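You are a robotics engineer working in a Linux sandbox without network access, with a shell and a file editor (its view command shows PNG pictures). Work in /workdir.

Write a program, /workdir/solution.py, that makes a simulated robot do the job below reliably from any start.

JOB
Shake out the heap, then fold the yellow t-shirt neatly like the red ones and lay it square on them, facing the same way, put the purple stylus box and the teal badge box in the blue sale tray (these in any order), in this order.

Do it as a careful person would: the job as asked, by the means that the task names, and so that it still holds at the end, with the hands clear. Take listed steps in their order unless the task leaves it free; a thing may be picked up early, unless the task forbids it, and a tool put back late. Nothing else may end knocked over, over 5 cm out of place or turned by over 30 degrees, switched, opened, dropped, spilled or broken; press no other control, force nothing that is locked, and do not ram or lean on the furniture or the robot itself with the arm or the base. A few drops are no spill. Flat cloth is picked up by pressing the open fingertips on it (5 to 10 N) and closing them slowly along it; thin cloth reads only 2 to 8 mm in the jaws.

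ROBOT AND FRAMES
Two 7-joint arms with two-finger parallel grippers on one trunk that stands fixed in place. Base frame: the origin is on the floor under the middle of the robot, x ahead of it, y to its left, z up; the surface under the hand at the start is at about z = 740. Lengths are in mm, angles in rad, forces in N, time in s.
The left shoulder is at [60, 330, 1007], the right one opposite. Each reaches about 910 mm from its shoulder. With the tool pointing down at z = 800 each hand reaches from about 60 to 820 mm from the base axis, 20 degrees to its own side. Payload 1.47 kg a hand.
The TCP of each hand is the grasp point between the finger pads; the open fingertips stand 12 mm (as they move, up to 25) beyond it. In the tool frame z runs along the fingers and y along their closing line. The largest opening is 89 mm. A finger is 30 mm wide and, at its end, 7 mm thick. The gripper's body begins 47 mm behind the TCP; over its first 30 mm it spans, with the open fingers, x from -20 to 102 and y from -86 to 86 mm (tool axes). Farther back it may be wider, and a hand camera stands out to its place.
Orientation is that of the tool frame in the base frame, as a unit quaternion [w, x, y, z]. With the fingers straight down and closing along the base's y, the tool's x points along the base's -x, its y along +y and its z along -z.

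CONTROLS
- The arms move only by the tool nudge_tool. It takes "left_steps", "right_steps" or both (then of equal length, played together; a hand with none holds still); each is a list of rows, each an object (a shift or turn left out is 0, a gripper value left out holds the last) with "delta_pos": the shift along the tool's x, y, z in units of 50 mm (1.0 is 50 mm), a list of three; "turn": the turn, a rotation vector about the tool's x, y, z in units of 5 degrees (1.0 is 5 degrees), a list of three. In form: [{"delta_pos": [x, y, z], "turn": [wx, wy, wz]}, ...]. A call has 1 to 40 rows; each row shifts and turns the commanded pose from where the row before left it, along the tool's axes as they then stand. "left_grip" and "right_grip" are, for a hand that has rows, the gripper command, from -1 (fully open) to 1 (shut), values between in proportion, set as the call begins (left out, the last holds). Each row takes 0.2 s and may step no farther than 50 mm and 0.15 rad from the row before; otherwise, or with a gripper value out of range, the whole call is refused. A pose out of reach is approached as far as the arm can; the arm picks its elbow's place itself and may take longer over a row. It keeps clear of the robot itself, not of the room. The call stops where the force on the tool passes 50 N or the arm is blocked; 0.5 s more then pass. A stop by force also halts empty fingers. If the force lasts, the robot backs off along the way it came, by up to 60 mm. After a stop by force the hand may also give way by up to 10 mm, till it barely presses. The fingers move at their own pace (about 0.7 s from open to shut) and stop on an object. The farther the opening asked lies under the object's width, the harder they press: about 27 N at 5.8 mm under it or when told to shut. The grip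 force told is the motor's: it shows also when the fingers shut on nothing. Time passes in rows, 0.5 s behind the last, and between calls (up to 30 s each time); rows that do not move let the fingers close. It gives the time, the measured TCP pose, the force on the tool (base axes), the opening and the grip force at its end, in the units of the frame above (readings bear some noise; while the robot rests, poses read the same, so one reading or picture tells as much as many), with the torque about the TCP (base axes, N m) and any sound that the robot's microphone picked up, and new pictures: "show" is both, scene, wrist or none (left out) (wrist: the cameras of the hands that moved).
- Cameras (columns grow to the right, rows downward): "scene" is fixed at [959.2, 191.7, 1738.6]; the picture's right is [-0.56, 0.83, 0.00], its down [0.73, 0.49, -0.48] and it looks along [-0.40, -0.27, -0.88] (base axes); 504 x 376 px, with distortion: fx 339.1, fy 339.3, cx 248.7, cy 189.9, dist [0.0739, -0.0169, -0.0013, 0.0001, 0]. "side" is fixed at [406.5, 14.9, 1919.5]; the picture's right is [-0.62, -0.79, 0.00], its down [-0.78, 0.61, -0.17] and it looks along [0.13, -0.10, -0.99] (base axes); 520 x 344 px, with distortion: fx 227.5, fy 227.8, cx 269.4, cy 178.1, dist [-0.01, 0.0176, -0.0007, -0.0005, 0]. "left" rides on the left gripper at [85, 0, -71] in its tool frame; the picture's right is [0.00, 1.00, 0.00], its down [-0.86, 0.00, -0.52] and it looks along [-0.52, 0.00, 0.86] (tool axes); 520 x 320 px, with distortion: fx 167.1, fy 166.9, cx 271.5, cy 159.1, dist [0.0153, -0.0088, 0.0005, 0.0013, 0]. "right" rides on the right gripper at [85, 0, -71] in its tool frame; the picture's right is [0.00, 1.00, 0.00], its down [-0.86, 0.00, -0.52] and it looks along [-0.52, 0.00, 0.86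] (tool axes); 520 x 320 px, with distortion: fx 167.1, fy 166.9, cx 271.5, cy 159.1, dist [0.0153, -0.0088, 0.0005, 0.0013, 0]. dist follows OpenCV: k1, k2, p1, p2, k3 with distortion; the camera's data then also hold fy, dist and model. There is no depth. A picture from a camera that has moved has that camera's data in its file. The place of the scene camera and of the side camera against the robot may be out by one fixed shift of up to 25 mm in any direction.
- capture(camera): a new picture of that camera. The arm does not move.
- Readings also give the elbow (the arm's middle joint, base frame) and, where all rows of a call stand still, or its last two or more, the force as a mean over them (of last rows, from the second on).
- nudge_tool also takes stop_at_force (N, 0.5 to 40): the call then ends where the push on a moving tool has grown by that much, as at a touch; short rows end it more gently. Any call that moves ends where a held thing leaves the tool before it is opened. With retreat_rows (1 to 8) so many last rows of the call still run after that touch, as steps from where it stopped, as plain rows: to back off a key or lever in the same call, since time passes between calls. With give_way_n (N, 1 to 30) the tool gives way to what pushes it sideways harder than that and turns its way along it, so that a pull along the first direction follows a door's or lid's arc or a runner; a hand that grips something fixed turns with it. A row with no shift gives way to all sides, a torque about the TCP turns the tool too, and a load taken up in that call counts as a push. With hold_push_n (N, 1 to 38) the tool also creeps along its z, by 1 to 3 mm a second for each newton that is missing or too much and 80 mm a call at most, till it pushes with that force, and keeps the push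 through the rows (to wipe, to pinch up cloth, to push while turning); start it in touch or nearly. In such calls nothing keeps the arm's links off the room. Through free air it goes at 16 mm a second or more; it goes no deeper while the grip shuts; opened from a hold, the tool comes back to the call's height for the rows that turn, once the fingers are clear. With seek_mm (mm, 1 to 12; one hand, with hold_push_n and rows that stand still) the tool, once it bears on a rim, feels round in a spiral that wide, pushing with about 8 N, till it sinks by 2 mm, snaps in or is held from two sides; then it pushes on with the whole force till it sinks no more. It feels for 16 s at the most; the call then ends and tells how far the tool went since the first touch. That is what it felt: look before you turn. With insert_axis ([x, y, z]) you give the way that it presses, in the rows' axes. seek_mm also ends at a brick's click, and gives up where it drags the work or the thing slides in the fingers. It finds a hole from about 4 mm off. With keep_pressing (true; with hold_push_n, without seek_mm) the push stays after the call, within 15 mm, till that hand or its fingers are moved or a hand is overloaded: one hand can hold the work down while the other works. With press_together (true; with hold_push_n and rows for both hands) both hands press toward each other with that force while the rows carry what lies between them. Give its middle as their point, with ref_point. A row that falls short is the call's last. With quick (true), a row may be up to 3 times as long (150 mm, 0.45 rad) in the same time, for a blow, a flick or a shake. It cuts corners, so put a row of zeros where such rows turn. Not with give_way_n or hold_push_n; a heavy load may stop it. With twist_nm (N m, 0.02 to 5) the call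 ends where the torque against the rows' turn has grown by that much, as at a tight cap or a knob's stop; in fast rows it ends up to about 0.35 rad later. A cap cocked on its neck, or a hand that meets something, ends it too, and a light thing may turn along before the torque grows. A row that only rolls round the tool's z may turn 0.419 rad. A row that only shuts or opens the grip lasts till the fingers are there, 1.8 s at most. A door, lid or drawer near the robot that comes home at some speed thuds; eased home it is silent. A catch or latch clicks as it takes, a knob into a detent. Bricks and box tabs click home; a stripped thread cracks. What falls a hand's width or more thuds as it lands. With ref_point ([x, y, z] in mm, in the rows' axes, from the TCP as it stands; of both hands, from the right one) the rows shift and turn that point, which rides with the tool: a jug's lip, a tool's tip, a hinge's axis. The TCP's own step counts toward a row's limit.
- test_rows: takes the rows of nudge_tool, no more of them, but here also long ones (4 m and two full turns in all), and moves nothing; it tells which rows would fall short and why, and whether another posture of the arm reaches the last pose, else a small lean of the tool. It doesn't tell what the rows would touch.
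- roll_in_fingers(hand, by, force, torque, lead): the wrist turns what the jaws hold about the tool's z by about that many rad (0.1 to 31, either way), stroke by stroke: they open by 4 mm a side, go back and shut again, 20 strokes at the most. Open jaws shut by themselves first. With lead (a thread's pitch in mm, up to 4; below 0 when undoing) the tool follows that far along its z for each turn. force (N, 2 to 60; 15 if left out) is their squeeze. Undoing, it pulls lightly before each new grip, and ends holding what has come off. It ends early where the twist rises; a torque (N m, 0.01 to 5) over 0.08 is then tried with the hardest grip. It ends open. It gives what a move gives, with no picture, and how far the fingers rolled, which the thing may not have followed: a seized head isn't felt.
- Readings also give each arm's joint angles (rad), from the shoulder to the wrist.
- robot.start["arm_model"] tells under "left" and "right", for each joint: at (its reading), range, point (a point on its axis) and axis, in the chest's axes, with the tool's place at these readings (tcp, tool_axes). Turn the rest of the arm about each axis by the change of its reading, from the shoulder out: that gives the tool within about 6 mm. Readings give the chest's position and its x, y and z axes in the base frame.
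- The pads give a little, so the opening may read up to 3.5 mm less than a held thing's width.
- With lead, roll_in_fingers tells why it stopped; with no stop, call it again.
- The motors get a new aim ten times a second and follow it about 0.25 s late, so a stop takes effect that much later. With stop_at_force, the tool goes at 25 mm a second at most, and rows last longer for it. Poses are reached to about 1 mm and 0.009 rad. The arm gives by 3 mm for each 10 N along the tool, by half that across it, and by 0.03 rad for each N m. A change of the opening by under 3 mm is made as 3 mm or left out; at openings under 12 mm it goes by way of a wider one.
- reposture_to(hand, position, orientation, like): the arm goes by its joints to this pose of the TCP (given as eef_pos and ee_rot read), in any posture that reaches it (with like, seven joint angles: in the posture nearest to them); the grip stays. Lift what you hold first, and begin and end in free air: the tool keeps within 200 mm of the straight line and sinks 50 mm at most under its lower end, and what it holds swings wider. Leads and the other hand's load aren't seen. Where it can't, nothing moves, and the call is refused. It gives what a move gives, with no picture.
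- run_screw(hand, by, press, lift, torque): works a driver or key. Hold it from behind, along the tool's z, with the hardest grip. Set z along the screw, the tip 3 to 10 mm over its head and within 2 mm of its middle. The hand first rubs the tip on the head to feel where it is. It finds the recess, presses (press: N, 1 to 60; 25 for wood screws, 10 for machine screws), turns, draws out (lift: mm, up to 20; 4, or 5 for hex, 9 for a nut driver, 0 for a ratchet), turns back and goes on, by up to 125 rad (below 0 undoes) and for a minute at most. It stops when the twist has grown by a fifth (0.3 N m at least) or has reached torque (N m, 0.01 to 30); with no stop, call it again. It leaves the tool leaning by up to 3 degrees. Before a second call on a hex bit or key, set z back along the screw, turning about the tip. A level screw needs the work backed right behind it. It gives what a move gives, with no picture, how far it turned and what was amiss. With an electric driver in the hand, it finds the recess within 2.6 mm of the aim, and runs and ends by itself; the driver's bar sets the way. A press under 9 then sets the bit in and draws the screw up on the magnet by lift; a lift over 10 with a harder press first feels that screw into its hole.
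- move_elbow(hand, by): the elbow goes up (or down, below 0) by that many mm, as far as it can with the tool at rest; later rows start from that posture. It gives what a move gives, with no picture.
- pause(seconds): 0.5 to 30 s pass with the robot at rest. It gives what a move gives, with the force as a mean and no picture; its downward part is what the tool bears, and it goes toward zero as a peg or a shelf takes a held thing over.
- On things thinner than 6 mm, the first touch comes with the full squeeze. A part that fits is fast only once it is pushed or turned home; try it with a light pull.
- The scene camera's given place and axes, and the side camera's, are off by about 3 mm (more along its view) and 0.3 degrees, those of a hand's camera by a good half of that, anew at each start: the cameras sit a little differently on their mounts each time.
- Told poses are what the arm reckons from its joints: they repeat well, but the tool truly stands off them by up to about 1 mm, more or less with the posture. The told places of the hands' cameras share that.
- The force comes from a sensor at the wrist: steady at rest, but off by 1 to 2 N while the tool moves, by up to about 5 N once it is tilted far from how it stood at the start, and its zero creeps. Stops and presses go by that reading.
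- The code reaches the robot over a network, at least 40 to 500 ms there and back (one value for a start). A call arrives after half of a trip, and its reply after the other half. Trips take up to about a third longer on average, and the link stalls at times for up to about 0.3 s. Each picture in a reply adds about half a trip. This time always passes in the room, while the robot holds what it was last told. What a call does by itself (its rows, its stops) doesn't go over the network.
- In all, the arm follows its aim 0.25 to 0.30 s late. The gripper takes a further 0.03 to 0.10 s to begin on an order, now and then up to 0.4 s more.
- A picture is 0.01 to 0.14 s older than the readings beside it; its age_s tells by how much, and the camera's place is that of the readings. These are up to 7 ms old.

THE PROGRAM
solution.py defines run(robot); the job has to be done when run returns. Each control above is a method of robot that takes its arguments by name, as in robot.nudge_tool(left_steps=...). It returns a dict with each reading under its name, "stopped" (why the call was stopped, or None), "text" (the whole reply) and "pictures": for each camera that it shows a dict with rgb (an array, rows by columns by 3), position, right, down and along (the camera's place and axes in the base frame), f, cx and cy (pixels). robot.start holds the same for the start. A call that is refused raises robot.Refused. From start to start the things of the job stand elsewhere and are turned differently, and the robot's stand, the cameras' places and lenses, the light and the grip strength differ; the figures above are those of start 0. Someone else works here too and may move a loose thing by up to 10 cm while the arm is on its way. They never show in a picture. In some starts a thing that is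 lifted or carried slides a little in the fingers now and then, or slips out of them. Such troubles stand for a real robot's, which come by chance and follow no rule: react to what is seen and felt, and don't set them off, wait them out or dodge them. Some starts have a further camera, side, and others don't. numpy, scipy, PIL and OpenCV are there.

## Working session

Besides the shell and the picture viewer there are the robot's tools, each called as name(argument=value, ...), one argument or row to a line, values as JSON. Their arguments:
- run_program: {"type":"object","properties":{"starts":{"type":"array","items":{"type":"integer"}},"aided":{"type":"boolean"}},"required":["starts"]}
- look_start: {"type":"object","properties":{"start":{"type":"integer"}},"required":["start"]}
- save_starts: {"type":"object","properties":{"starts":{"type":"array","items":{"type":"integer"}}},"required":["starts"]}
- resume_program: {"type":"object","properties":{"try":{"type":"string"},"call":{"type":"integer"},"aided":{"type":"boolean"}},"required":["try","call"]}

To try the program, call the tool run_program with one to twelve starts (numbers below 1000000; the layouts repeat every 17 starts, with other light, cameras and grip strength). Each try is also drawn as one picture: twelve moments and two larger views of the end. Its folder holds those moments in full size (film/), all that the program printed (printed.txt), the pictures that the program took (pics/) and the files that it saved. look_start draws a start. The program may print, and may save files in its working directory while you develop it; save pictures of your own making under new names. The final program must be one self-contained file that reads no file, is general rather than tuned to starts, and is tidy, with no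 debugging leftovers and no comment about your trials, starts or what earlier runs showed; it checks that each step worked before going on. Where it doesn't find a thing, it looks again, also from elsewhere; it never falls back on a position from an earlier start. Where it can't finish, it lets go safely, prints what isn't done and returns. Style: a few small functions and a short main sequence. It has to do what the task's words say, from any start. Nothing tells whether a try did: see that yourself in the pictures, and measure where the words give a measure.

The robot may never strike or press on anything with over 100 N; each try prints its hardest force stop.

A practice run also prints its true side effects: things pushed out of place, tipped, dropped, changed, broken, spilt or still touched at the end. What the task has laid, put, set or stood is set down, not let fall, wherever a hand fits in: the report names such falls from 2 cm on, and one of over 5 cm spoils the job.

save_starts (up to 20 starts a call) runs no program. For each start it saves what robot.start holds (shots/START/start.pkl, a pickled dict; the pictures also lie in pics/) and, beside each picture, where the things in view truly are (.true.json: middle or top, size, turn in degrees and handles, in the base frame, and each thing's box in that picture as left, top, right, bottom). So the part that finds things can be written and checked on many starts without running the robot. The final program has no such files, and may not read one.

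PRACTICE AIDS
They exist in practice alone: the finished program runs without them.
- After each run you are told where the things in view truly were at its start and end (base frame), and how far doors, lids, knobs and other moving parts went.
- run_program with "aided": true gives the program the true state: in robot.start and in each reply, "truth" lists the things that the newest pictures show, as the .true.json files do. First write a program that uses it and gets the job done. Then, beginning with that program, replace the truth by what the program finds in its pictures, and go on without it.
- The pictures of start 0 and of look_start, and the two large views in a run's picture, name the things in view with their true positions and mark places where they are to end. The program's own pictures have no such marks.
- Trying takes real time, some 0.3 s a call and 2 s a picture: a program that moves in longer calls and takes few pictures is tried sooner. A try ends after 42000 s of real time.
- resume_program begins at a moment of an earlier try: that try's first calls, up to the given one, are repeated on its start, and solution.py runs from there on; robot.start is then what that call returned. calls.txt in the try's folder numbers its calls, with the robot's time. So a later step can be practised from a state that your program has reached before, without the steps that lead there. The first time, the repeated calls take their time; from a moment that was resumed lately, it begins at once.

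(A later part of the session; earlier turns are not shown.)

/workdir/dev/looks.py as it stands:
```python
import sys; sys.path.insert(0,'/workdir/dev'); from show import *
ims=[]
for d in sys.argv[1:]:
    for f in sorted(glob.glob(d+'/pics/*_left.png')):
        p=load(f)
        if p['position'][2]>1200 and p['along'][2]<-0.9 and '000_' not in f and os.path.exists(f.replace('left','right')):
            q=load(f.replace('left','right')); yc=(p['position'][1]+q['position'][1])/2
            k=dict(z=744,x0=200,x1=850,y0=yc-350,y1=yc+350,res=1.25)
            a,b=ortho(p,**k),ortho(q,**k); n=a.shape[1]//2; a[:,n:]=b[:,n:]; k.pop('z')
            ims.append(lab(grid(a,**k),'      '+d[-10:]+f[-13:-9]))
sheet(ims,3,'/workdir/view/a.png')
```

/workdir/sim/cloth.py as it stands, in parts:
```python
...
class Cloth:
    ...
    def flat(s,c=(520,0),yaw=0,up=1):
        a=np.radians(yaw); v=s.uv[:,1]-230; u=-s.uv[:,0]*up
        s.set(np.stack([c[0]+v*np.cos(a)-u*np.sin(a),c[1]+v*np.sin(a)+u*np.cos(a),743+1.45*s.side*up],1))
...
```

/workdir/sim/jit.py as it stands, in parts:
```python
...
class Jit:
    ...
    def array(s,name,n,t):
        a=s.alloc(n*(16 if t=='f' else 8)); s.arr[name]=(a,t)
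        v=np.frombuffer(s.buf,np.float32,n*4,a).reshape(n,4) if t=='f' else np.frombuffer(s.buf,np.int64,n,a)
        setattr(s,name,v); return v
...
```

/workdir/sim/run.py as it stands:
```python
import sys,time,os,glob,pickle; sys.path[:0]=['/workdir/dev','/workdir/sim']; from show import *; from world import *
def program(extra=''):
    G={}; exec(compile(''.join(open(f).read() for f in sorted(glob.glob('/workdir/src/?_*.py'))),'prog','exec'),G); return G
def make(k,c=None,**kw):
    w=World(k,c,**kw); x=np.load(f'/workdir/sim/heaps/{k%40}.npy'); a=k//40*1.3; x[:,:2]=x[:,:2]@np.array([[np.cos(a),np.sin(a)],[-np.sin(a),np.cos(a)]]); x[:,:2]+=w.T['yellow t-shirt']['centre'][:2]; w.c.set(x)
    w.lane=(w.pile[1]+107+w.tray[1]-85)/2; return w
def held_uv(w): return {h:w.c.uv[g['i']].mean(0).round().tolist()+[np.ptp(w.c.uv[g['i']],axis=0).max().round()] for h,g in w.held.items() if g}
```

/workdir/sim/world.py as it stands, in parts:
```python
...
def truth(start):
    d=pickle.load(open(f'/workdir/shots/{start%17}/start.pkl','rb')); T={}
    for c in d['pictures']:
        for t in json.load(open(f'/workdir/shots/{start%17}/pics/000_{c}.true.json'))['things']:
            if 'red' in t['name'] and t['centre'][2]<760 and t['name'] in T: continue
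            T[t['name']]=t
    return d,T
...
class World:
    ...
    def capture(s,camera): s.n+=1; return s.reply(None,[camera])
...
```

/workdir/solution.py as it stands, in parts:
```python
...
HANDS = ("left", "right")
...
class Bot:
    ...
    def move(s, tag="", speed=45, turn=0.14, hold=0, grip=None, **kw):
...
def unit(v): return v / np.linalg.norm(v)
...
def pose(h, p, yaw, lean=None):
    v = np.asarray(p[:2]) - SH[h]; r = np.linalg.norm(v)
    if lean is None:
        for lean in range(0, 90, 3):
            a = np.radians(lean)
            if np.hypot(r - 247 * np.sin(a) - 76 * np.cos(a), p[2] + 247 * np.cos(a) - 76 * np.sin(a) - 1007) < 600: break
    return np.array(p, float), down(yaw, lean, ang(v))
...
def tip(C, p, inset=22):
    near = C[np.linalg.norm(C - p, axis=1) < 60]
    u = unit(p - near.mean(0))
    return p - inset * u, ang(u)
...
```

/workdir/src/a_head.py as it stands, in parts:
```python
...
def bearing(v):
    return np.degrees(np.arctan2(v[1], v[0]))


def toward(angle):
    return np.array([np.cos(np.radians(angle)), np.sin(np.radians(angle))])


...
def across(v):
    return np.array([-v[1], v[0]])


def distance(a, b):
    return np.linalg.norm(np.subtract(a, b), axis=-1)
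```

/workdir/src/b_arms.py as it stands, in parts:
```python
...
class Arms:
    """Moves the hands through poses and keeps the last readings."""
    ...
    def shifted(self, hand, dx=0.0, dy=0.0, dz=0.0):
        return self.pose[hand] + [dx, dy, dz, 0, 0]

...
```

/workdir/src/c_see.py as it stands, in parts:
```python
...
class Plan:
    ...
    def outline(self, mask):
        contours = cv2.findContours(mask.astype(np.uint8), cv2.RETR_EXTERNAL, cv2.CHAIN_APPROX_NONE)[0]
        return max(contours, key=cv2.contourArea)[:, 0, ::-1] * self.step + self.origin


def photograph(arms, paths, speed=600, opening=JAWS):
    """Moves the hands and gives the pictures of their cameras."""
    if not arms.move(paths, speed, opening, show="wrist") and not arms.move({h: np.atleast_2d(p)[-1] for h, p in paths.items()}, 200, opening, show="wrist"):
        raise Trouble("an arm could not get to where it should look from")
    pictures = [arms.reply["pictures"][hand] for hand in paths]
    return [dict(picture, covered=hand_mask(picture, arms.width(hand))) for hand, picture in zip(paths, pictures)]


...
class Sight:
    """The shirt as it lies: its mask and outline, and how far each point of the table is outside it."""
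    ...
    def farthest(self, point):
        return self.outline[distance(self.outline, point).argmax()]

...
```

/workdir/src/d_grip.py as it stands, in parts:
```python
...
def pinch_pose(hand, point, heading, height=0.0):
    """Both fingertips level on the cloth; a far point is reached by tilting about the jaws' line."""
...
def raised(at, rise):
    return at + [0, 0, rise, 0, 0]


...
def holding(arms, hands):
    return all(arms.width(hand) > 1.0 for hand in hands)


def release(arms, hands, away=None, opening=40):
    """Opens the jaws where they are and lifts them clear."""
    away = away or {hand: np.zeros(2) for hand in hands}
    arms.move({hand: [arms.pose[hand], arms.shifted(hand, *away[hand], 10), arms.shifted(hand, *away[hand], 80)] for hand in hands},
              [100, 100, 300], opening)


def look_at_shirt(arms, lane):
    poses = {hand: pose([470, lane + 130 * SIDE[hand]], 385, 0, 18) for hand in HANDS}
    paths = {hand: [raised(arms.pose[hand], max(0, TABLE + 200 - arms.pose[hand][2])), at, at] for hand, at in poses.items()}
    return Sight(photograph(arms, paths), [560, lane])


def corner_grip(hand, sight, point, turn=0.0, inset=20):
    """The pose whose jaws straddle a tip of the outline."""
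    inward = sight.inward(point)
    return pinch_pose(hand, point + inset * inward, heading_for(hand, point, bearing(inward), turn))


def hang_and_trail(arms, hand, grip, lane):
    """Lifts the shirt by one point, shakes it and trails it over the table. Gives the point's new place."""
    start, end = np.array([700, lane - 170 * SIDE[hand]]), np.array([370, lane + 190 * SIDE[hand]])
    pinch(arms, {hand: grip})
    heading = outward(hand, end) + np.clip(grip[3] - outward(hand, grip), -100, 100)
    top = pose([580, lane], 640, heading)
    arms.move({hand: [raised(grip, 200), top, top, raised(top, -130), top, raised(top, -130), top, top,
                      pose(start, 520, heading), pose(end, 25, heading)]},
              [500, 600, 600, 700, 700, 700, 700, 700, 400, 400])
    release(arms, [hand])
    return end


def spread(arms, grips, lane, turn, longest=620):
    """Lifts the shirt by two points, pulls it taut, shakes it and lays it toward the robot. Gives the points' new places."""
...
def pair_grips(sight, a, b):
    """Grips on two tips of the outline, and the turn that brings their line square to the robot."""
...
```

View /workdir/view/a.png

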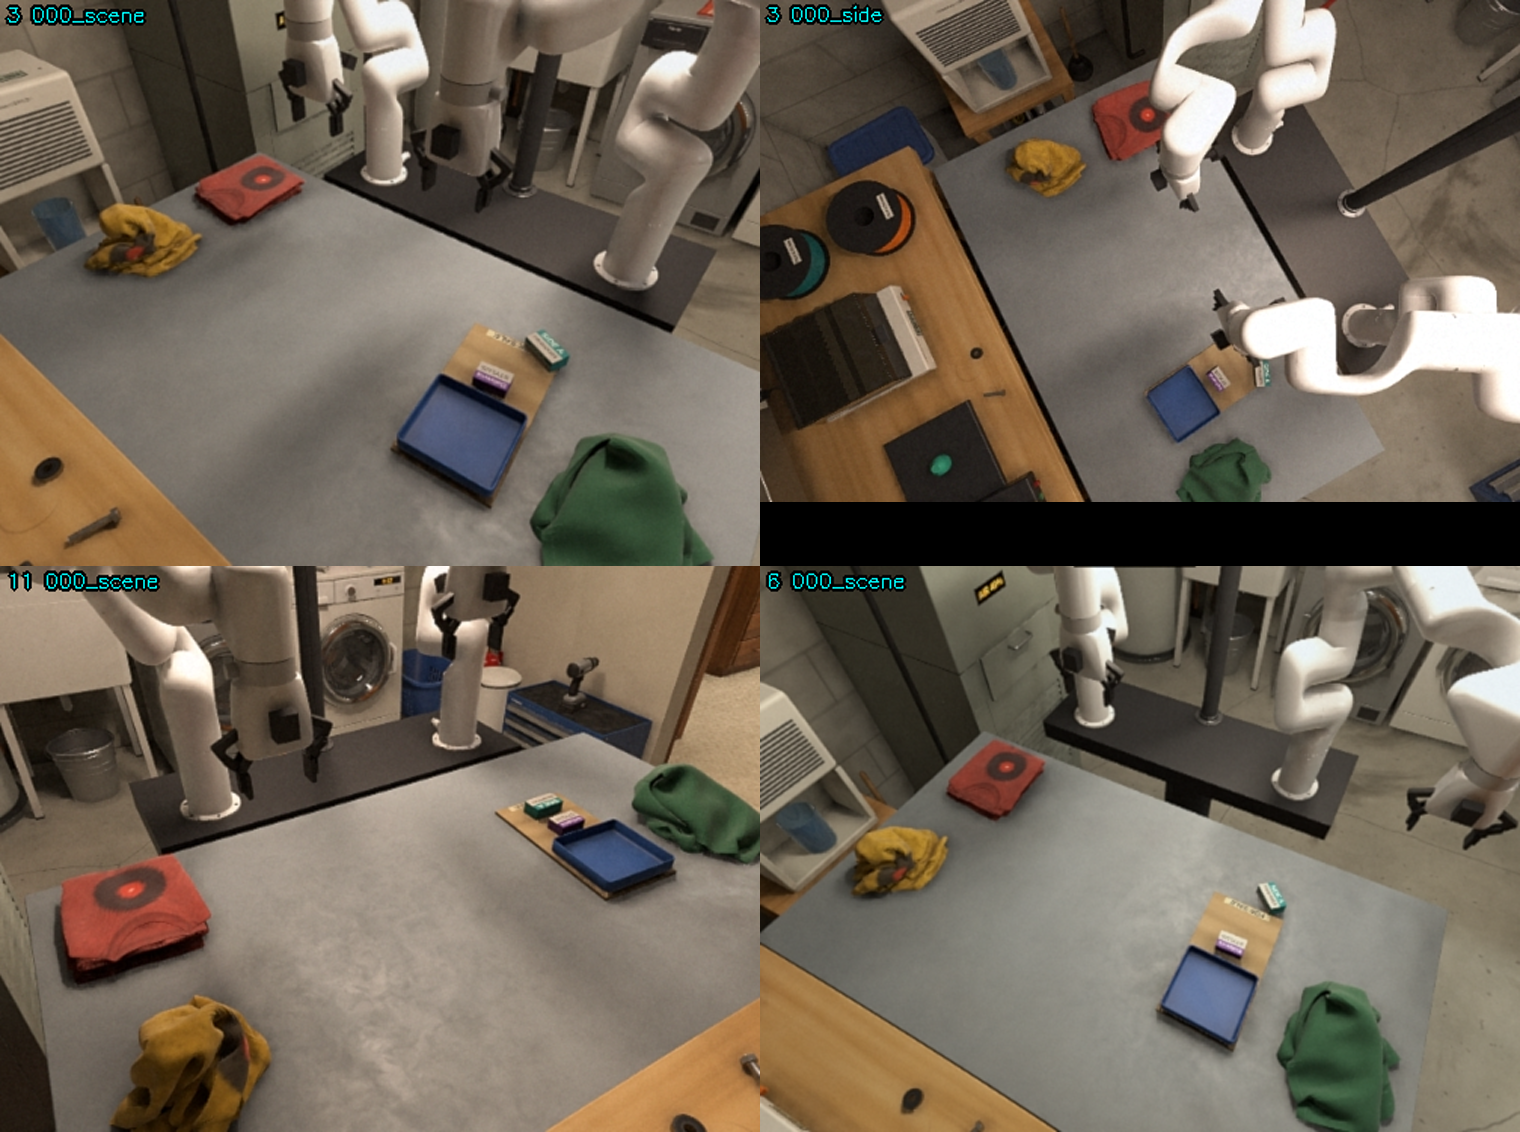

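```bash
cd /workdir; cat > dev/logger.py <<'E'


import time as _time
class _Logged:
    def __init__(s, robot):
        s._r = robot; s.start = robot.start; s.Refused = robot.Refused; s.n = 0; s.truth = {}; s.note(robot.start)
    def note(s, r):
        for t in r.get("truth", []) or []:
            if isinstance(t, dict) and not ("red" in t.get("name", "") and t["centre"][2] < 760): s.truth[t["name"]] = t
    def __getattr__(s, name):
        f = getattr(s._r, name)
        def call(**k):
            import inspect
            t0 = _time.time(); r = f(**k); s.n += 1; s.note(r)
            who = "<".join([q.function for q in inspect.stack(0)[1:7] if q.function not in ("play", "move", "run", "_run", "<module>", "through", "<lambda>")][:3])
            if "left_eef_pos" in r:
                rows = len(k.get("left_steps") or k.get("right_steps") or [])
                line = f"{s.n} {_time.strftime('%H:%M')} {who} rows={rows} t={r['time_s']} real={_time.time()-t0:.0f} " + " ".join(
                    f"{h[0].upper()}{np.round(r[h+'_eef_pos']).astype(int).tolist()} F{np.round(r[h+'_wrist_force']).astype(int).tolist()} w{r[h+'_width']}".replace(", ", ",") for h in HANDS if name != "nudge_tool" or h + "_steps" in k) + (f" STOP {r['stopped']}" if r["stopped"] else "")
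                for word in ("thud", "short", "sound", "hear"):
                    if word in r.get("text", ""): i = r["text"].index(word); line += " | " + r["text"][max(0, i - 60):i + 80].replace("\n", " ")
                _say(line)
            for t in r.get("truth", []) or []:
                if isinstance(t, dict) and "yellow" in t.get("name", ""): _say("      " + str({a: b for a, b in t.items() if a not in ("name", "box")}).replace(".0", "").replace(", ", ","))
            return r
        return call
def _say(*a):
    import builtins
    open("log.txt", "a").write(" ".join(map(str, a)) + "\n")
E
cat > dev/x1.py <<'E'


def pinch(arms, grips, opening=44, press=None):
    above = {hand: [raised(at, 120), raised(at, 50)] for hand, at in grips.items()}
    if press:
        arms.move({h: above[h] + [raised(at, 32)] for h, at in grips.items()}, [600, 400, 150], opening)
        arms.move({h: raised(at, -3) for h, at in grips.items()}, 25, stop_at_force=press)
    else:
        arms.move({h: above[h] + [raised(at, 8), raised(at, -1)] for h, at in grips.items()}, [600, 400, 220, 60], opening)
    arms.move({hand: [arms.pose[hand], arms.shifted(hand, dz=12)] for hand in grips}, 100, 0)
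    return holding(arms, grips)

def arc(a, b, h, n=5):
    out = []
    for t in np.linspace(0, 1, n + 1)[1:]:
        p = a + (b - a) * t; p[2] += h * np.sin(np.pi * t) ** 0.8 if t < 1 else 0; out.append(p)
    return out

def fold(arms, picks, end, rise=0.36, **kw):
    grips = {h: pinch_pose(h, a, hd) for h, (a, b, hd) in picks.items()}
    _say("pinched", pinch(arms, grips, **kw))
    arms.move({h: arc(arms.pose[h], pose(b, end, *grips[h][3:]), rise * distance(a, b)) for h, (a, b, hd) in picks.items()}, 200)
    release(arms, list(picks), {h: 35 * unit(b - a) for h, (a, b, hd) in picks.items()})

def box(s):
    (c, (a, b), t) = cv2.minAreaRect(s.outline.astype(np.float32)); d = toward(t)
    if abs(d[0]) < 0.707: d, a, b = across(d), b, a
    d = d * np.sign(d[0]); _say("box", np.round(c), round(a), round(b), round(bearing(d), 1)); return np.array(c), d, a, b

def run(robot):
    robot = _Logged(robot); arms = Arms(robot)
    if robot.start["time_s"] < 5: return blind(robot, arms)
    lane, xe = 33, 245; px, py = 395, -360
    look_at_shirt(arms, lane); own = np.array(robot.truth["yellow t-shirt"]["own_corners"])[:2, :2]
    a, b = own[np.argsort(-own[:, 1])]; d = unit(a - b); n = across(d)
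    grips = {"left": pinch_pose("left", a - 19 * d + 5 * n, bearing(d)), "right": pinch_pose("right", b + 19 * d + 5 * n, bearing(-d))}
    _say("pinched", pinch(arms, grips)); span = distance(a, b) - 38 - 10
    both = lambda x, z: {h: pose([x, lane + SIDE[h] * span / 2], z, 90 * SIDE[h]) for h in HANDS}
    through = lambda S, v, **k: arms.move({h: [s[h] for s in S] for h in HANDS}, v, **k)
    through([both(600, 200), both(450, 480), both(400, 580), both(400, 450), both(380, 600), both(350, 470), both(300, 600), both(xe + 10, 560)] + [both(xe + 10, 560)] * 3, [400, 500, 500, 700, 700, 700, 700, 200, 200, 200, 200])
    span += 60; through([both(xe + 10, 560)], 50, stop_at_force=2.5); span = distance(arms.tip("left"), arms.tip("right")) - 4; _say("span", span)
    robot.capture(camera="scene")
    through([both(xe + 10, 510), both(xe + 80, 420), both(xe + 470, 40), both(xe + 505, 8)], [200, 200, 280, 150])
    l, r = arms.pose["left"], arms.pose["right"]
    arms.move({"left": raised(l, -7), "right": r}, 50)
    arms.move({"left": [raised(l, -7), raised(l, -7), raised(l, 80)], "right": [r, r + [35, 0, 0, 0, 0], r + [35, 0, 80, 0, 0]]}, [100, 100, 300], 44)
    look_at_shirt(arms, lane)

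    def frame():
        own = np.array(robot.truth["yellow t-shirt"]["own_corners"]); h = own[:2, :2]; a, b = h[np.argsort(-h[:, 1])]; d = unit(a - b); n = across(d)
        cuffs = own[2:][np.argsort(-own[2:, 1])]
        return (lambda u, v: (a + b) / 2 + u * d + v * n), cuffs, (lambda p: ((p[:2] - (a + b) / 2) @ d, (p[:2] - (a + b) / 2) @ n))
    P, cuffs, UV = frame(); picks = {}; under = {}
    for h, c in zip(HANDS, cuffs):
        u, v = UV(c); under[h] = abs(u) < 170 and v < 430 and c[2] < 743.5; _say("cuff", h, round(u), round(v), c[2], under[h])
        if not under[h] and distance((abs(u), v), (290, 368)) > 35: picks[h] = (c[:2] + 8 * unit(P(SIDE[h] * 172, 360) - c[:2]), P(SIDE[h] * 278, 358), 0)
    if picks:
        fold(arms, picks, 8, 0.25); look_at_shirt(arms, lane); P, cuffs, UV = frame()
    F = 106
    for ch, hh, c in (("right", "left", cuffs[0]), ("left", "right", cuffs[1])):
        s = SIDE[hh]; u, v = (168, 370) if under[hh] else (abs(UV(c)[0]) - 20, UV(c)[1] - 22)
        fold(arms, {ch: (P(s * u, v), P(s * (2 * F - u + 8), v), 0), hh: (P(s * 168, 22), P(s * (2 * F - 168 + 8), 22), 0)}, 14)
        arms.move({h: pose([450, lane + 200 * SIDE[h]], 250, 0) for h in HANDS})
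    c, d, a, b = box(look_at_shirt(arms, lane)); n = across(d)
    fold(arms, {h: (c + d * (a / 2 - 8) + n * SIDE[h] * (b / 2 - 28), c - d * (a / 2 - 28) + n * SIDE[h] * (b / 2 - 28), bearing(n * SIDE[h])) for h in HANDS}, 24, 0.4, opening=52)
    c, d, a, b = box(look_at_shirt(arms, lane)); n = across(d); e = c + d * (a / 2 - 10); w = b / 2 - 28
    g = {"left": pose(e + n * w, 4, bearing(-n), 25), "right": pose(e - n * w, 0, bearing(-n))}
    _say("pinched", pinch(arms, g, 60, 8))
    st = lambda x, y, z: {h: pose([x, y + w * SIDE[h]], z, -90, g[h][4]) for h in HANDS}
    through([st(e[0] - 50, e[1], 120), st(e[0] - 130, e[1], 250), st(e[0] - 130, e[1] - 30, 305), st(px + 110, py, 305)] + [st(px + 110, py, 305)] * 3, 220)
    robot.capture(camera="scene"); robot.capture(camera="side")
    through([st(px + 110, py, 275), st(px + 20, py, 205), st(px - 60, py, 120), st(px - 102, py, 56)], 160)
    release(arms, HANDS, {h: np.array([-25, 0]) for h in HANDS}, 50)
    arms.move({"left": [arms.shifted("left", dz=100), pose([450, 200], 285, 0)], "right": [arms.shifted("right", dz=100), pose([px - 20, py], 250, 0, 25)]})
    c, d, a, b = box(Sight(photograph(arms, {"right": pose([px - 20, py], 250, 0, 25)}), [px, py], 400, 55)); e = c - d * (a / 2 - 10)
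    _say("pinched", pinch(arms, {"right": pose(e, 41, -90)}, 60, 8))
    arms.move({"right": [pose([e[0] + 50, py], 160, -90), pose([px + 110, py], 305, -90)] + [pose([px + 110, py], 305, -90)] * 3}, 220)
    robot.capture(camera="scene"); robot.capture(camera="side")
    arms.move({"right": [pose([px + x, py], z, -90) for x, z in ((110, 275), (20, 205), (-60, 120), (-102, 56))]}, 160)
    release(arms, ["right"], {"right": np.array([-25, 0])}, 50)
    photograph(arms, {"right": [arms.shifted("right", dz=100), pose([px - 20, py], 250, 0, 25)]})

def blind(robot, arms):
    T = robot.truth; lane = (T["folded red t-shirt"]["centre"][1] + 107 + T["sale tray"]["top"][1] - 85) / 2
    hp = np.array(T["yellow t-shirt"]["centre"][:2]); s = Sight(photograph(arms, {"right": pose(hp - [110, 0], 300, 0, 30)}), hp, 400, 10)
    near = s.outline[distance(s.outline, SHOULDER["right"][:2]) < 740]
    e = hang_and_trail(arms, "right", corner_grip("right", s, near[distance(near, s.middle).argmax()]), lane); s = look_at_shirt(arms, lane)
    arms.move({"right": pose([450, -330], 285, 0)})
    e = hang_and_trail(arms, "left", corner_grip("left", s, s.farthest(e)), lane); s = look_at_shirt(arms, lane)
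    b = s.farthest(e); g, turn = pair_grips(s, s.farthest(b), b); spread(arms, g, lane, turn); s = look_at_shirt(arms, lane)
E
sed -i 's/top = pose(\[580, lane\], 640, heading)/top = pose([520, lane], 620, heading)/' src/d_grip.py
cat src/?_*.py dev/logger.py dev/x1.py > solution.py
cat > sim/t5.py <<'E'
from run import *
G={}; exec(open('/workdir/solution.py').read(),G); os.chdir('/tmp'); open('log.txt','w')
c=Cloth(drag=0.002,ndamp=0.5); w=make(1,c)
if sys.argv[1]=='1': c.flat((500,0),170,-1); w.start['time_s']=70
G['run'](w); print(open('log.txt').read())
E
cd sim; export OMP_NUM_THREADS=1 OPENBLAS_NUM_THREADS=1; python3 t5.py 1 2>&1 | cut -c1-170 | grep -v own_c | tail -70
```

```text
!! call 18 arms close -3
!! call 23 arms close -16
!! call 24 arms close -4
!! call 25 arms close -4
!! call 30 left pulls [ -2. -19.   0.]
!! call 30 right pulls [ 1. 19.  0.]
!! call 31 left pulls [ -2. -19.   0.]
!! call 31 right pulls [ 1. 19.  0.]
Traceback (most recent call last):
  File "/workdir/sim/t5.py", line 5, in <module>
    G['run'](w); print(open('log.txt').read())
    ~~~~~~~~^^^
  File "<string>", line 485, in run
  File "<string>", line 255, in __init__
Trouble: the yellow shirt is not in sight
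```

```bash
cd /workdir; grep -v own_c /tmp/log.txt | cut -c1-170
```

```text
1 12:19 unwind<__init__ rows=0 t=4 real=0 L[450,330,1050] F[0,0,0] w89.0 R[436,-155,1014] F[0,0,0] w89.0
2 12:19 unwind<__init__ rows=0 t=8 real=0 L[450,330,1050] F[0,0,0] w89.0 R[450,-330,1050] F[0,0,0] w89.0
3 12:19 photograph<look_at_shirt rows=5 t=9.8 real=0 L[462,163,1149] F[0,0,0] w89.0 R[462,-97,1149] F[0,0,0] w89.0
4 12:19 pinch rows=9 t=12.4 real=0 L[747,121,767] F[0,0,0] w44.0 R[694,-193,764] F[0,0,0] w44.0
5 12:19 pinch rows=2 t=14.3 real=2 L[747,121,779] F[0,-3,0] w3.6 R[694,-193,776] F[0,1,0] w3.3
pinched True
6 12:19  rows=23 t=19.7 real=7 L[255,185,1325] F[0,0,0] w3.6 R[255,-119,1325] F[0,0,0] w3.3
7 12:19  rows=3 t=20.9 real=2 L[255,195,1325] F[0,-7,0] w3.6 R[255,-129,1325] F[0,3,0] w3.3 STOP the force on the tool changed by as much as was asked
span 319.8000055085348
8 12:19  rows=0 t=20.9 real=0 L[255,195,1325] F[0,-7,0] w3.6 R[255,-129,1325] F[0,3,0] w3.3
9 12:19  rows=17 t=25.1 real=6 L[749,193,773] F[0,-5,0] w3.6 R[748,-128,773] F[0,2,0] w3.3
10 12:19  rows=1 t=26.1 real=1 L[749,193,766] F[0,-5,0] w3.6 R[748,-128,773] F[0,2,0] w3.3
11 12:19  rows=5 t=28.7 real=1 L[749,193,853] F[0,0,0] w44.0 R[779,-128,852] F[0,0,0] w44.0
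12 12:19 photograph<look_at_shirt rows=7 t=30.9 real=0 L[462,163,1149] F[0,0,0] w89.0 R[462,-97,1149] F[0,0,0] w89.0
cuff left 256 356 741.0 False
cuff right -259 355 741.0 False
13 12:19 pinch<fold rows=6 t=32.8 real=0 L[414,282,764] F[0,0,0] w44.0
14 12:19 pinch<fold rows=2 t=34.8 real=2 L[414,282,776] F[0,0,0] w5.4
pinched True
15 12:20 fold rows=5 t=36.6 real=2 L[412,312,773] F[0,0,0] w5.4
16 12:20 release<fold rows=5 t=39.2 real=1 L[410,347,853] F[0,0,0] w40.0
17 12:20 photograph<look_at_shirt rows=5 t=41.0 real=0 L[462,163,1149] F[0,0,0] w89.0 R[462,-97,1149] F[0,0,0] w89.0
18 12:20 pinch<fold rows=8 t=43.3 real=0 L[747,220,764] F[0,0,0] w44.0 R[428,310,767] F[0,0,0] w44.0
19 12:20 pinch<fold rows=2 t=45.3 real=2 L[747,220,776] F[0,0,0] w4.3 R[428,310,779] F[0,0,0] w7.1
pinched True
20 12:20 fold rows=12 t=48.5 real=4 L[740,104,779] F[0,0,0] w4.3 R[416,37,778] F[0,0,0] w7.1
21 12:20 release<fold rows=5 t=51.1 real=2 L[738,70,859] F[0,0,0] w40.0 R[414,2,858] F[0,0,0] w40.0
22 12:20  rows=4 t=52.7 real=0 L[450,233,1015] F[0,0,0] w40.0 R[450,-167,1015] F[0,0,0] w40.0
23 12:20 pinch<fold rows=7 t=54.8 real=0 L[413,-204,764] F[0,0,0] w44.0 R[732,-116,765] F[0,0,0] w44.0
24 12:20 pinch<fold rows=2 t=56.8 real=3 L[413,-204,776] F[0,0,0] w4.0 R[732,-116,777] F[0,0,0] w3.6
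pinched True
25 12:20 fold rows=12 t=60.0 real=6 L[427,116,779] F[0,0,0] w4.0 R[733,-2,778] F[0,0,0] w3.6
26 12:20 release<fold rows=5 t=62.6 real=5 L[428,150,859] F[0,0,0] w40.0 R[733,32,858] F[0,0,0] w40.0
27 12:20  rows=4 t=64.2 real=1 L[450,233,1015] F[0,0,0] w40.0 R[450,-167,1015] F[0,0,0] w40.0
28 12:20 photograph<look_at_shirt rows=4 t=66.5 real=0 L[462,163,1149] F[0,0,0] w89.0 R[462,-97,1148] F[0,0,0] w89.0
box [545.  37.] 461 180 -2.8
29 12:20 pinch<fold rows=10 t=69.3 real=0 L[766,96,768] F[0,0,0] w52.0 R[759,-42,768] F[0,0,0] w52.0
30 12:20 pinch<fold rows=2 t=71.3 real=3 L[766,96,780] F[-2,-19,0] w6.4 R[759,-42,780] F[1,19,0] w5.8
pinched True
31 12:20 fold rows=17 t=75.5 real=9 L[342,116,788] F[-2,-19,0] w6.4 R[334,-22,787] F[1,19,0] w5.8
32 12:20 release<fold rows=5 t=78.1 real=7 L[307,118,868] F[0,0,0] w40.0 R[299,-20,867] F[0,0,0] w40.0
33 12:20 photograph<look_at_shirt rows=9 t=80.6 real=3 L[462,163,1149] F[0,0,0] w89.0 R[462,-97,1148] F[0,0,0] w89.0
box [389.  40.] 262 210 -0.0
34 12:20 pinch rows=7 t=82.8 real=0 L[510,128,799] F[0,0,0] w60.0 R[510,-37,797] F[0,0,0] w60.0
35 12:20 pinch rows=7 t=85.0 real=0 L[510,128,764] F[0,0,0] w60.0 R[510,-37,762] F[0,0,0] w60.0
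36 12:20 pinch rows=2 t=87.0 real=5 L[510,128,776] F[0,-5,-1] w7.5 R[510,-37,774] F[0,3,0] w13.2
pinched True
37 12:21  rows=21 t=92.0 real=12 L[503,-270,1066] F[1,-8,-1] w7.5 R[505,-437,1070] F[0,4,0] w13.2
38 12:21  rows=0 t=92.0 real=0 L[503,-270,1066] F[1,-8,-1] w7.5 R[505,-437,1070] F[0,4,0] w13.2
39 12:21  rows=0 t=92.0 real=0 L[503,-270,1066] F[1,-8,-1] w7.5 R[505,-437,1070] F[0,4,0] w13.2
40 12:21  rows=12 t=95.2 real=7 L[293,-272,819] F[1,-5,-1] w7.5 R[293,-437,820] F[0,3,0] w13.2
41 12:21 release rows=5 t=97.8 real=6 L[268,-272,899] F[0,0,0] w50.0 R[268,-437,900] F[0,0,0] w50.0
42 12:21  rows=7 t=99.9 real=5 L[450,200,1050] F[0,0,0] w50.0 R[364,-360,1012] F[0,0,0] w50.0
43 12:21 photograph rows=1 t=101.7 real=5 R[364,-360,1012] F[0,0,0] w89.0
```

resume_program(
  try="004_start1",
  call=28,
  aided=true,
)

```text
start 1: the program crashed; ended at 145 s after 29 calls; force stops 2, the hardest at 78 N; side effects: none; picture: runs/006_start1/film.png
truly, at the start (base frame, mm): yellow t-shirt middle [751.0, -399.0, 775.0], its own corners (two of the hem, then the upper outer ends) [[671.0, -405.0, 742.0], [744.0, -377.0, 741.0], [780.0, -494.0, 741.0], [682.0, -334.0, 743.0]], the middle of its top edge [850.0, -439.0, 742.0], 17% lying open; purple stylus box middle [565.0, 405.0, 761.0], turned -87.0 degrees; sale tray top [685.0, 405.0, 753.0], turned -90.0 degrees; teal badge box middle [307.0, 415.0, 754.0], turned 68.0 degrees; folded red t-shirt middle [395.0, -360.0, 771.0], turned -88.0 degrees; folded red t-shirt middle [405.0, -367.0, 750.0], turned -91.0 degrees
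truly, at the end (base frame, mm): yellow t-shirt middle [465.0, -126.0, 751.0], its own corners (two of the hem, then the upper outer ends) [[586.0, 18.0, 764.0], [704.0, -143.0, 746.0], [409.0, -271.0, 741.0], [337.0, -12.0, 758.0]], the middle of its top edge [346.0, -190.0, 757.0], 52% lying open; purple stylus box middle [565.0, 405.0, 761.0], turned -87.0 degrees; sale tray top [685.0, 405.0, 753.0], turned -90.0 degrees; teal badge box middle [307.0, 415.0, 754.0], turned 68.0 degrees; folded red t-shirt middle [388.0, -411.0, 771.0], turned -89.0 degrees; folded red t-shirt middle [400.0, -398.0, 750.0], turned -92.0 degrees
Traceback (most recent call last):
  File "solution.py", line 474, in run
    c, d, a, b = box(look_at_shirt(arms, lane)); n = across(d)
                     ~~~~~~~~~~~~~^^^^^^^^^^^^
  File "solution.py", line 328, in look_at_shirt
    return Sight(photograph(arms, paths), [560, lane])
                 ~~~~~~~~~~^^^^^^^^^^^^^
  File "solution.py", line 231, in photograph
    raise Trouble("an arm could not get to where it should look from")
<run_path>.Trouble: an arm could not get to where it should look from
```

```bash
cd /workdir; ls runs; cat runs/006*/log.txt | cut -c1-260
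```

```text
002_start1
003_start2
003_start5
003_start7
004_start1
004_start3
005_start1
006_start1
1 12:22 unwind<__init__<_run_code rows=0 t=77.9 real=4 L[450,330,1050] F[0,0,0] w57.9 R[451,-150,1149] F[2,1,0] w58.2
      {'centre': [440,32,747],'corners': [[309,201,777],[310,-170,741],[637,-175,742],[706,169,746]],'top_z': 786,'own_corners': [[706,169,746],[637,-175,742],[345,-181,760],[397,128,769]],'lies_open': 0.69,'neck': [354,101,751]}
2 12:22 unwind<__init__<_run_code rows=0 t=79.4 real=3 L[450,330,1050] F[0,0,0] w57.9 R[450,-331,1050] F[0,0,0] w58.2
      {'centre': [440,32,747],'corners': [[309,201,777],[310,-170,741],[637,-175,742],[706,169,746]],'top_z': 786,'own_corners': [[706,169,746],[637,-175,742],[345,-181,760],[397,128,769]],'lies_open': 0.69,'neck': [354,101,751]}
3 12:23 photograph<look_at_shirt rows=5 t=81.8 real=7 L[463,163,1150] F[0,0,-1] w89.0 R[462,-97,1149] F[2,0,0] w89.0
      {'centre': [440,32,747],'corners': [[309,201,777],[310,-170,741],[637,-175,742],[706,169,746]],'top_z': 786,'own_corners': [[706,169,746],[637,-175,742],[345,-181,760],[397,128,769]],'lies_open': 0.69,'neck': [354,101,751]}
4 12:23 pinch<_run_code rows=8 t=84.3 real=13 L[698,152,766] F[0,0,2] w43.5 R[636,-153,766] F[0,0,5] w43.5
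      {'centre': [440,32,747],'corners': [[309,201,777],[310,-170,741],[637,-174,746],[703,170,742]],'top_z': 786,'own_corners': [[703,170,742],[637,-174,746],[345,-181,760],[397,128,769]],'lies_open': 0.69,'neck': [354,101,751]}
5 12:23 pinch<_run_code rows=2 t=86.7 real=38 L[698,152,777] F[0,0,0] w3.2 R[635,-153,777] F[0,0,0] w2.6
      {'centre': [456,31,747],'corners': [[320,200,772],[326,-170,742],[630,-176,755],[702,172,751]],'top_z': 781,'own_corners': [[703,164,747],[632,-166,756],[363,-181,759],[412,126,768]],'lies_open': 0.67,'neck': [370,101,751]}
pinched True
6 12:25 _run_code rows=22 t=92.0 real=88 L[256,184,1326] F[0,0,0] w3.2 R[255,-119,1326] F[0,0,0] w1.9
      {'centre': [256,30,1062],'corners': [[256,204,1299],[199,203,931],[227,-144,899],[304,-149,927]],'top_z': 1320,'own_corners': [[258,196,1294],[255,-132,1305],[297,-144,913],[205,193,920]],'lies_open': 0.11,'neck': [258,55,851]}
7 12:25 _run_code rows=3 t=93.8 real=32 L[255,203,1325] F[0,-2,-1] w3.2 R[254,-138,1325] F[0,2,0] w1.9 STOP stopped in row 3 (left hand): the force on the tool changed by as much as was asked; the commanded pose now lies on the row's line, as far along as the 
      {'centre': [253,33,1068],'corners': [[256,223,1298],[227,226,929],[216,-142,904],[291,-165,928]],'top_z': 1319,'own_corners': [[258,215,1294],[255,-152,1304],[285,-158,914],[229,214,919]],'lies_open': 0.1,'neck': [250,55,857]}
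span 337.0952516206606
      {'centre': [253,33,1068],'corners': [[256,223,1298],[217,228,931],[217,-142,904],[291,-166,929]],'top_z': 1320,'own_corners': [[258,215,1294],[255,-152,1304],[286,-159,914],[221,217,920]],'lies_open': 0.1,'neck': [248,55,857]}
9 12:27 _run_code rows=17 t=98.1 real=74 L[749,201,773] F[0,-2,0] w3.2 R[748,-136,774] F[0,2,1] w1.9
      {'centre': [522,35,745],'corners': [[750,221,746],[400,281,742],[364,-160,748],[749,-159,752]],'top_z': 772,'own_corners': [[752,213,742],[749,-149,753],[433,-162,741],[400,281,742]],'lies_open': 0.91,'neck': [308,46,742]}
10 12:27 _run_code<_run_module_as_main rows=1 t=99.0 real=17 L[748,201,767] F[0,-2,2] w3.2 R[747,-137,772] F[0,2,0] w1.9
      {'centre': [522,35,745],'corners': [[749,222,741],[400,281,742],[364,-160,748],[749,-160,750]],'top_z': 772,'own_corners': [[751,213,741],[749,-150,751],[433,-162,741],[400,281,742]],'lies_open': 0.91,'neck': [308,46,742]}
11 12:28 _run_code<_run_module_as_main rows=5 t=101.9 real=33 L[748,202,853] F[0,0,0] w44.2 R[779,-138,851] F[1,0,0] w44.5
      {'centre': [520,38,745],'corners': [[756,221,742],[400,281,742],[366,-160,747],[763,-128,745]],'top_z': 771,'own_corners': [[756,221,742],[766,-119,747],[436,-161,741],[400,281,742]],'lies_open': 0.92,'neck': [308,46,742]}
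12 12:28 photograph<look_at_shirt rows=7 t=104.2 real=7 L[462,163,1149] F[0,0,-1] w89.0 R[461,-98,1148] F[2,1,-1] w89.0
      {'centre': [520,38,745],'corners': [[756,221,742],[400,281,742],[366,-160,747],[763,-128,745]],'top_z': 771,'own_corners': [[756,221,742],[766,-119,747],[436,-161,741],[400,281,742]],'lies_open': 0.92,'neck': [308,46,742]}
cuff left 241 354 742.0 False
cuff right -202 331 741.0 False
13 12:28 pinch<fold rows=6 t=106.3 real=15 L[398,273,766] F[0,0,3] w43.5 R[431,-156,767] F[-1,1,7] w44.5
      {'centre': [521,38,744],'corners': [[756,221,742],[401,282,743],[369,-160,750],[763,-129,745]],'top_z': 762,'own_corners': [[756,221,742],[766,-119,747],[438,-161,741],[401,282,743]],'lies_open': 0.92,'neck': [308,46,742]}
14 12:31 pinch<fold rows=2 t=112.2 real=165 L[398,272,777] F[0,0,0] w2.9 R[429,-158,775] F[0,0,0] w6.7
      {'centre': [519,35,744],'corners': [[756,218,742],[380,269,744],[363,-160,746],[762,-133,745]],'top_z': 773,'own_corners': [[756,218,742],[764,-124,747],[434,-160,748],[405,274,752]],'lies_open': 0.93,'neck': [311,40,742]}
pinched True
15 12:31 fold<_run_code rows=5 t=113.9 real=49 L[394,309,774] F[0,-22,0] w4.5 R[411,-229,775] F[0,22,1] w7.7
      {'centre': [482,6,748],'corners': [[682,193,742],[392,311,756],[374,-225,747],[705,-154,745]],'top_z': 779,'own_corners': [[682,193,742],[707,-144,747],[416,-232,746],[401,310,749]],'lies_open': 0.76,'neck': [338,21,758]}
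16 12:32 release<fold rows=5 t=116.8 real=50 L[390,354,853] F[0,0,0] w39.7 R[403,-274,853] F[0,0,0] w40.3
      {'centre': [464,-141,752],'corners': [[497,121,743],[310,-169,751],[367,-279,748],[703,-156,752]],'top_z': 787,'own_corners': [[497,121,743],[697,-161,746],[409,-270,741],[358,-48,758]],'lies_open': 0.52,'neck': [347,-189,758]}
17 12:32 photograph<look_at_shirt rows=5 t=118.5 real=5 L[462,163,1150] F[0,0,0] w89.0 R[462,-97,1149] F[2,0,0] w89.0
      {'centre': [464,-141,752],'corners': [[497,121,743],[310,-169,751],[367,-279,748],[703,-156,752]],'top_z': 787,'own_corners': [[497,121,743],[697,-161,746],[409,-270,741],[358,-48,758]],'lies_open': 0.52,'neck': [347,-189,758]}
18 12:33 pinch<fold rows=6 t=121.2 real=25 L[481,104,766] F[0,0,4] w43.5 R[387,-53,767] F[-1,-2,10] w43.5
      {'centre': [464,-140,751],'corners': [[499,120,742],[310,-169,751],[367,-279,748],[703,-156,752]],'top_z': 787,'own_corners': [[499,120,742],[697,-161,746],[409,-270,741],[356,-50,757]],'lies_open': 0.52,'neck': [347,-189,758]}
19 12:35 pinch<fold rows=2 t=128.0 real=149 L[481,104,776] F[0,0,0] w2.9 R[387,-53,776] F[0,0,0] w3.8
      {'centre': [464,-131,751],'corners': [[512,116,754],[309,-169,750],[367,-279,748],[706,-150,743]],'top_z': 786,'own_corners': [[498,106,751],[703,-141,746],[409,-271,741],[358,-45,768]],'lies_open': 0.53,'neck': [347,-189,758]}
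pinched True
20 12:36 fold<_run_code rows=5 t=129.8 real=37 L[548,10,779] F[0,0,0] w2.9 R[370,-29,778] F[0,0,0] w3.8
      {'centre': [465,-127,751],'corners': [[577,74,749],[333,-22,758],[356,-274,746],[706,-151,743]],'top_z': 784,'own_corners': [[566,12,753],[704,-142,746],[409,-271,741],[340,-21,770]],'lies_open': 0.51,'neck': [345,-190,757]}
21 12:36 release<fold rows=5 t=131.9 real=33 L[568,-18,859] F[0,0,0] w39.7 R[350,-1,859] F[0,0,0] w40.0
      {'centre': [465,-126,751],'corners': [[574,82,752],[334,-8,751],[356,-274,746],[707,-152,743]],'top_z': 784,'own_corners': [[586,18,764],[704,-143,746],[409,-271,741],[337,-12,758]],'lies_open': 0.52,'neck': [346,-190,757]}
22 12:37 _run_code<_run_module_as_main rows=4 t=133.4 real=5 L[449,234,1015] F[0,0,0] w39.7 R[450,-168,1015] F[0,0,0] w40.0
      {'centre': [465,-126,751],'corners': [[574,82,752],[334,-8,751],[356,-274,746],[707,-152,743]],'top_z': 784,'own_corners': [[586,18,764],[704,-143,746],[409,-271,741],[337,-12,758]],'lies_open': 0.52,'neck': [346,-190,757]}
23 12:37 pinch<fold rows=8 t=135.8 real=9 L[417,-202,896] F[0,0,0] w43.5 R[676,-170,885] F[0,0,0] w44.2 | he arm can: row 5 (row 5: the arm would meet the other arm; short by 40.0 mm and 0.0 rad) right_eef_pos: [675.9, -170.2, 884.6] right_ee_rot
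      {'centre': [465,-126,751],'corners': [[574,82,752],[334,-8,751],[356,-274,746],[707,-152,743]],'top_z': 784,'own_corners': [[586,18,764],[704,-143,746],[409,-271,741],[337,-12,758]],'lies_open': 0.52,'neck': [346,-190,757]}
24 12:37 pinch<fold rows=2 t=137.5 real=7 L[418,-202,906] F[0,0,0] w0.0 R[676,-171,897] F[0,0,0] w0.0
      {'centre': [465,-126,751],'corners': [[574,82,752],[334,-8,751],[356,-274,746],[707,-152,743]],'top_z': 784,'own_corners': [[586,18,764],[704,-143,746],[409,-271,741],[337,-12,758]],'lies_open': 0.52,'neck': [346,-190,757]}
pinched False
25 12:37 fold<_run_code rows=7 t=140.3 real=13 L[442,-264,842] F[0,0,0] w0.0 R[629,-104,848] F[0,0,0] w0.0 | he arm can: row 4 (row 4: the arm would meet the other arm; short by 8.0 mm and 0.017 rad) right_eef_pos: [628.7, -103.7, 847.9] right_ee_ro
      {'centre': [465,-126,751],'corners': [[574,82,752],[334,-8,751],[356,-274,746],[707,-152,743]],'top_z': 784,'own_corners': [[586,18,764],[704,-143,746],[409,-271,741],[337,-12,758]],'lies_open': 0.52,'neck': [346,-190,757]}
26 12:37 release<fold rows=5 t=141.8 real=6 L[452,-277,848] F[0,0,0] w40.0 R[627,-102,849] F[0,0,0] w40.0 | he arm can: row 2 (row 2: the arm would meet the other arm; short by 15.0 mm and 0.0 rad) left joints allow a turn about the tool's z of: [1
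      {'centre': [465,-126,751],'corners': [[574,82,752],[334,-8,751],[356,-274,746],[707,-152,743]],'top_z': 784,'own_corners': [[586,18,764],[704,-143,746],[409,-271,741],[337,-12,758]],'lies_open': 0.52,'neck': [346,-190,757]}
27 12:37 _run_code<_run_module_as_main rows=6 t=142.9 real=4 L[441,-120,902] F[-2,-25,-5] w40.0 R[583,-104,892] F[2,25,5] w40.0 | he arm can: row 2 (row 2: the arm would meet the other arm; short by 27.0 mm and 0.0 rad) left joints allow a turn about the tool'
      {'centre': [465,-126,751],'corners': [[574,82,752],[334,-8,751],[356,-274,746],[707,-152,743]],'top_z': 784,'own_corners': [[586,18,764],[704,-143,746],[409,-271,741],[337,-12,758]],'lies_open': 0.52,'neck': [346,-190,757]}
28 12:37 photograph<look_at_shirt rows=5 t=144.0 real=6 L[420,-114,980] F[-6,0,-1] w89.0 R[562,-88,982] F[-2,8,10] w89.0 STOP stopped in row 3 (left hand): the force on the tool passed its limit at 78 N (the readings are from after the stop) (hand on the other
      {'centre': [465,-126,751],'corners': [[574,82,752],[334,-8,751],[356,-274,746],[707,-152,743]],'top_z': 784,'own_corners': [[586,18,764],[704,-143,746],[409,-271,741],[337,-12,758]],'lies_open': 0.52,'neck': [346,-190,757]}
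29 12:37 photograph<look_at_shirt rows=9 t=145.3 real=5 L[405,-98,1021] F[0,-1,4] w89.0 R[543,-77,1018] F[-1,2,4] w89.0 STOP stopped in row 3 (right hand): the force on the tool passed its limit at 67 N (the readings are from after the stop) (hand on the other
      {'centre': [465,-126,751],'corners': [[574,82,752],[334,-8,751],[356,-274,746],[707,-152,743]],'top_z': 784,'own_corners': [[586,18,764],[704,-143,746],[409,-271,741],[337,-12,758]],'lies_open': 0.52,'neck': [346,-190,757]}
```

```bash
cd /workdir; python3 dev/looks.py runs/006*; cp view/a.png view/b.png; ls runs/006_start1/pics runs/006_start1/film | head -60; cat runs/006_start1/calls.txt | tail -32 | head -12
```

```text
runs/006_start1/film:
00_74s.png
01_76s.png
02_82s.png
03_92s.png
04_94s.png
05_99s.png
06_112s.png
07_119s.png
08_128s.png
09_136s.png
10_144s.png
11_145s.png

runs/006_start1/pics:
040_left.json
040_left.png
040_right.json
040_right.png
040_scene.json
040_scene.png
043_left.json
043_left.png
043_right.json
043_right.png
050_scene.json
050_scene.png
055_left.json
055_left.png
055_right.json
055_right.png
062_left.json
062_left.png
062_right.json
062_right.png
076_left.json
076_left.png
076_right.json
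076_right.png
078_left.json
078_left.png
078_right.json
078_right.png
26 72.0 s nudge_tool
27 74.0 s nudge_tool
28 76.2 s nudge_tool
29 77.9 s reposture_to
30 79.4 s reposture_to
31 81.8 s nudge_tool
32 84.3 s nudge_tool
33 86.7 s nudge_tool
34 92.0 s nudge_tool
35 93.8 s nudge_tool
36 93.9 s capture
37 98.1 s nudge_tool
```

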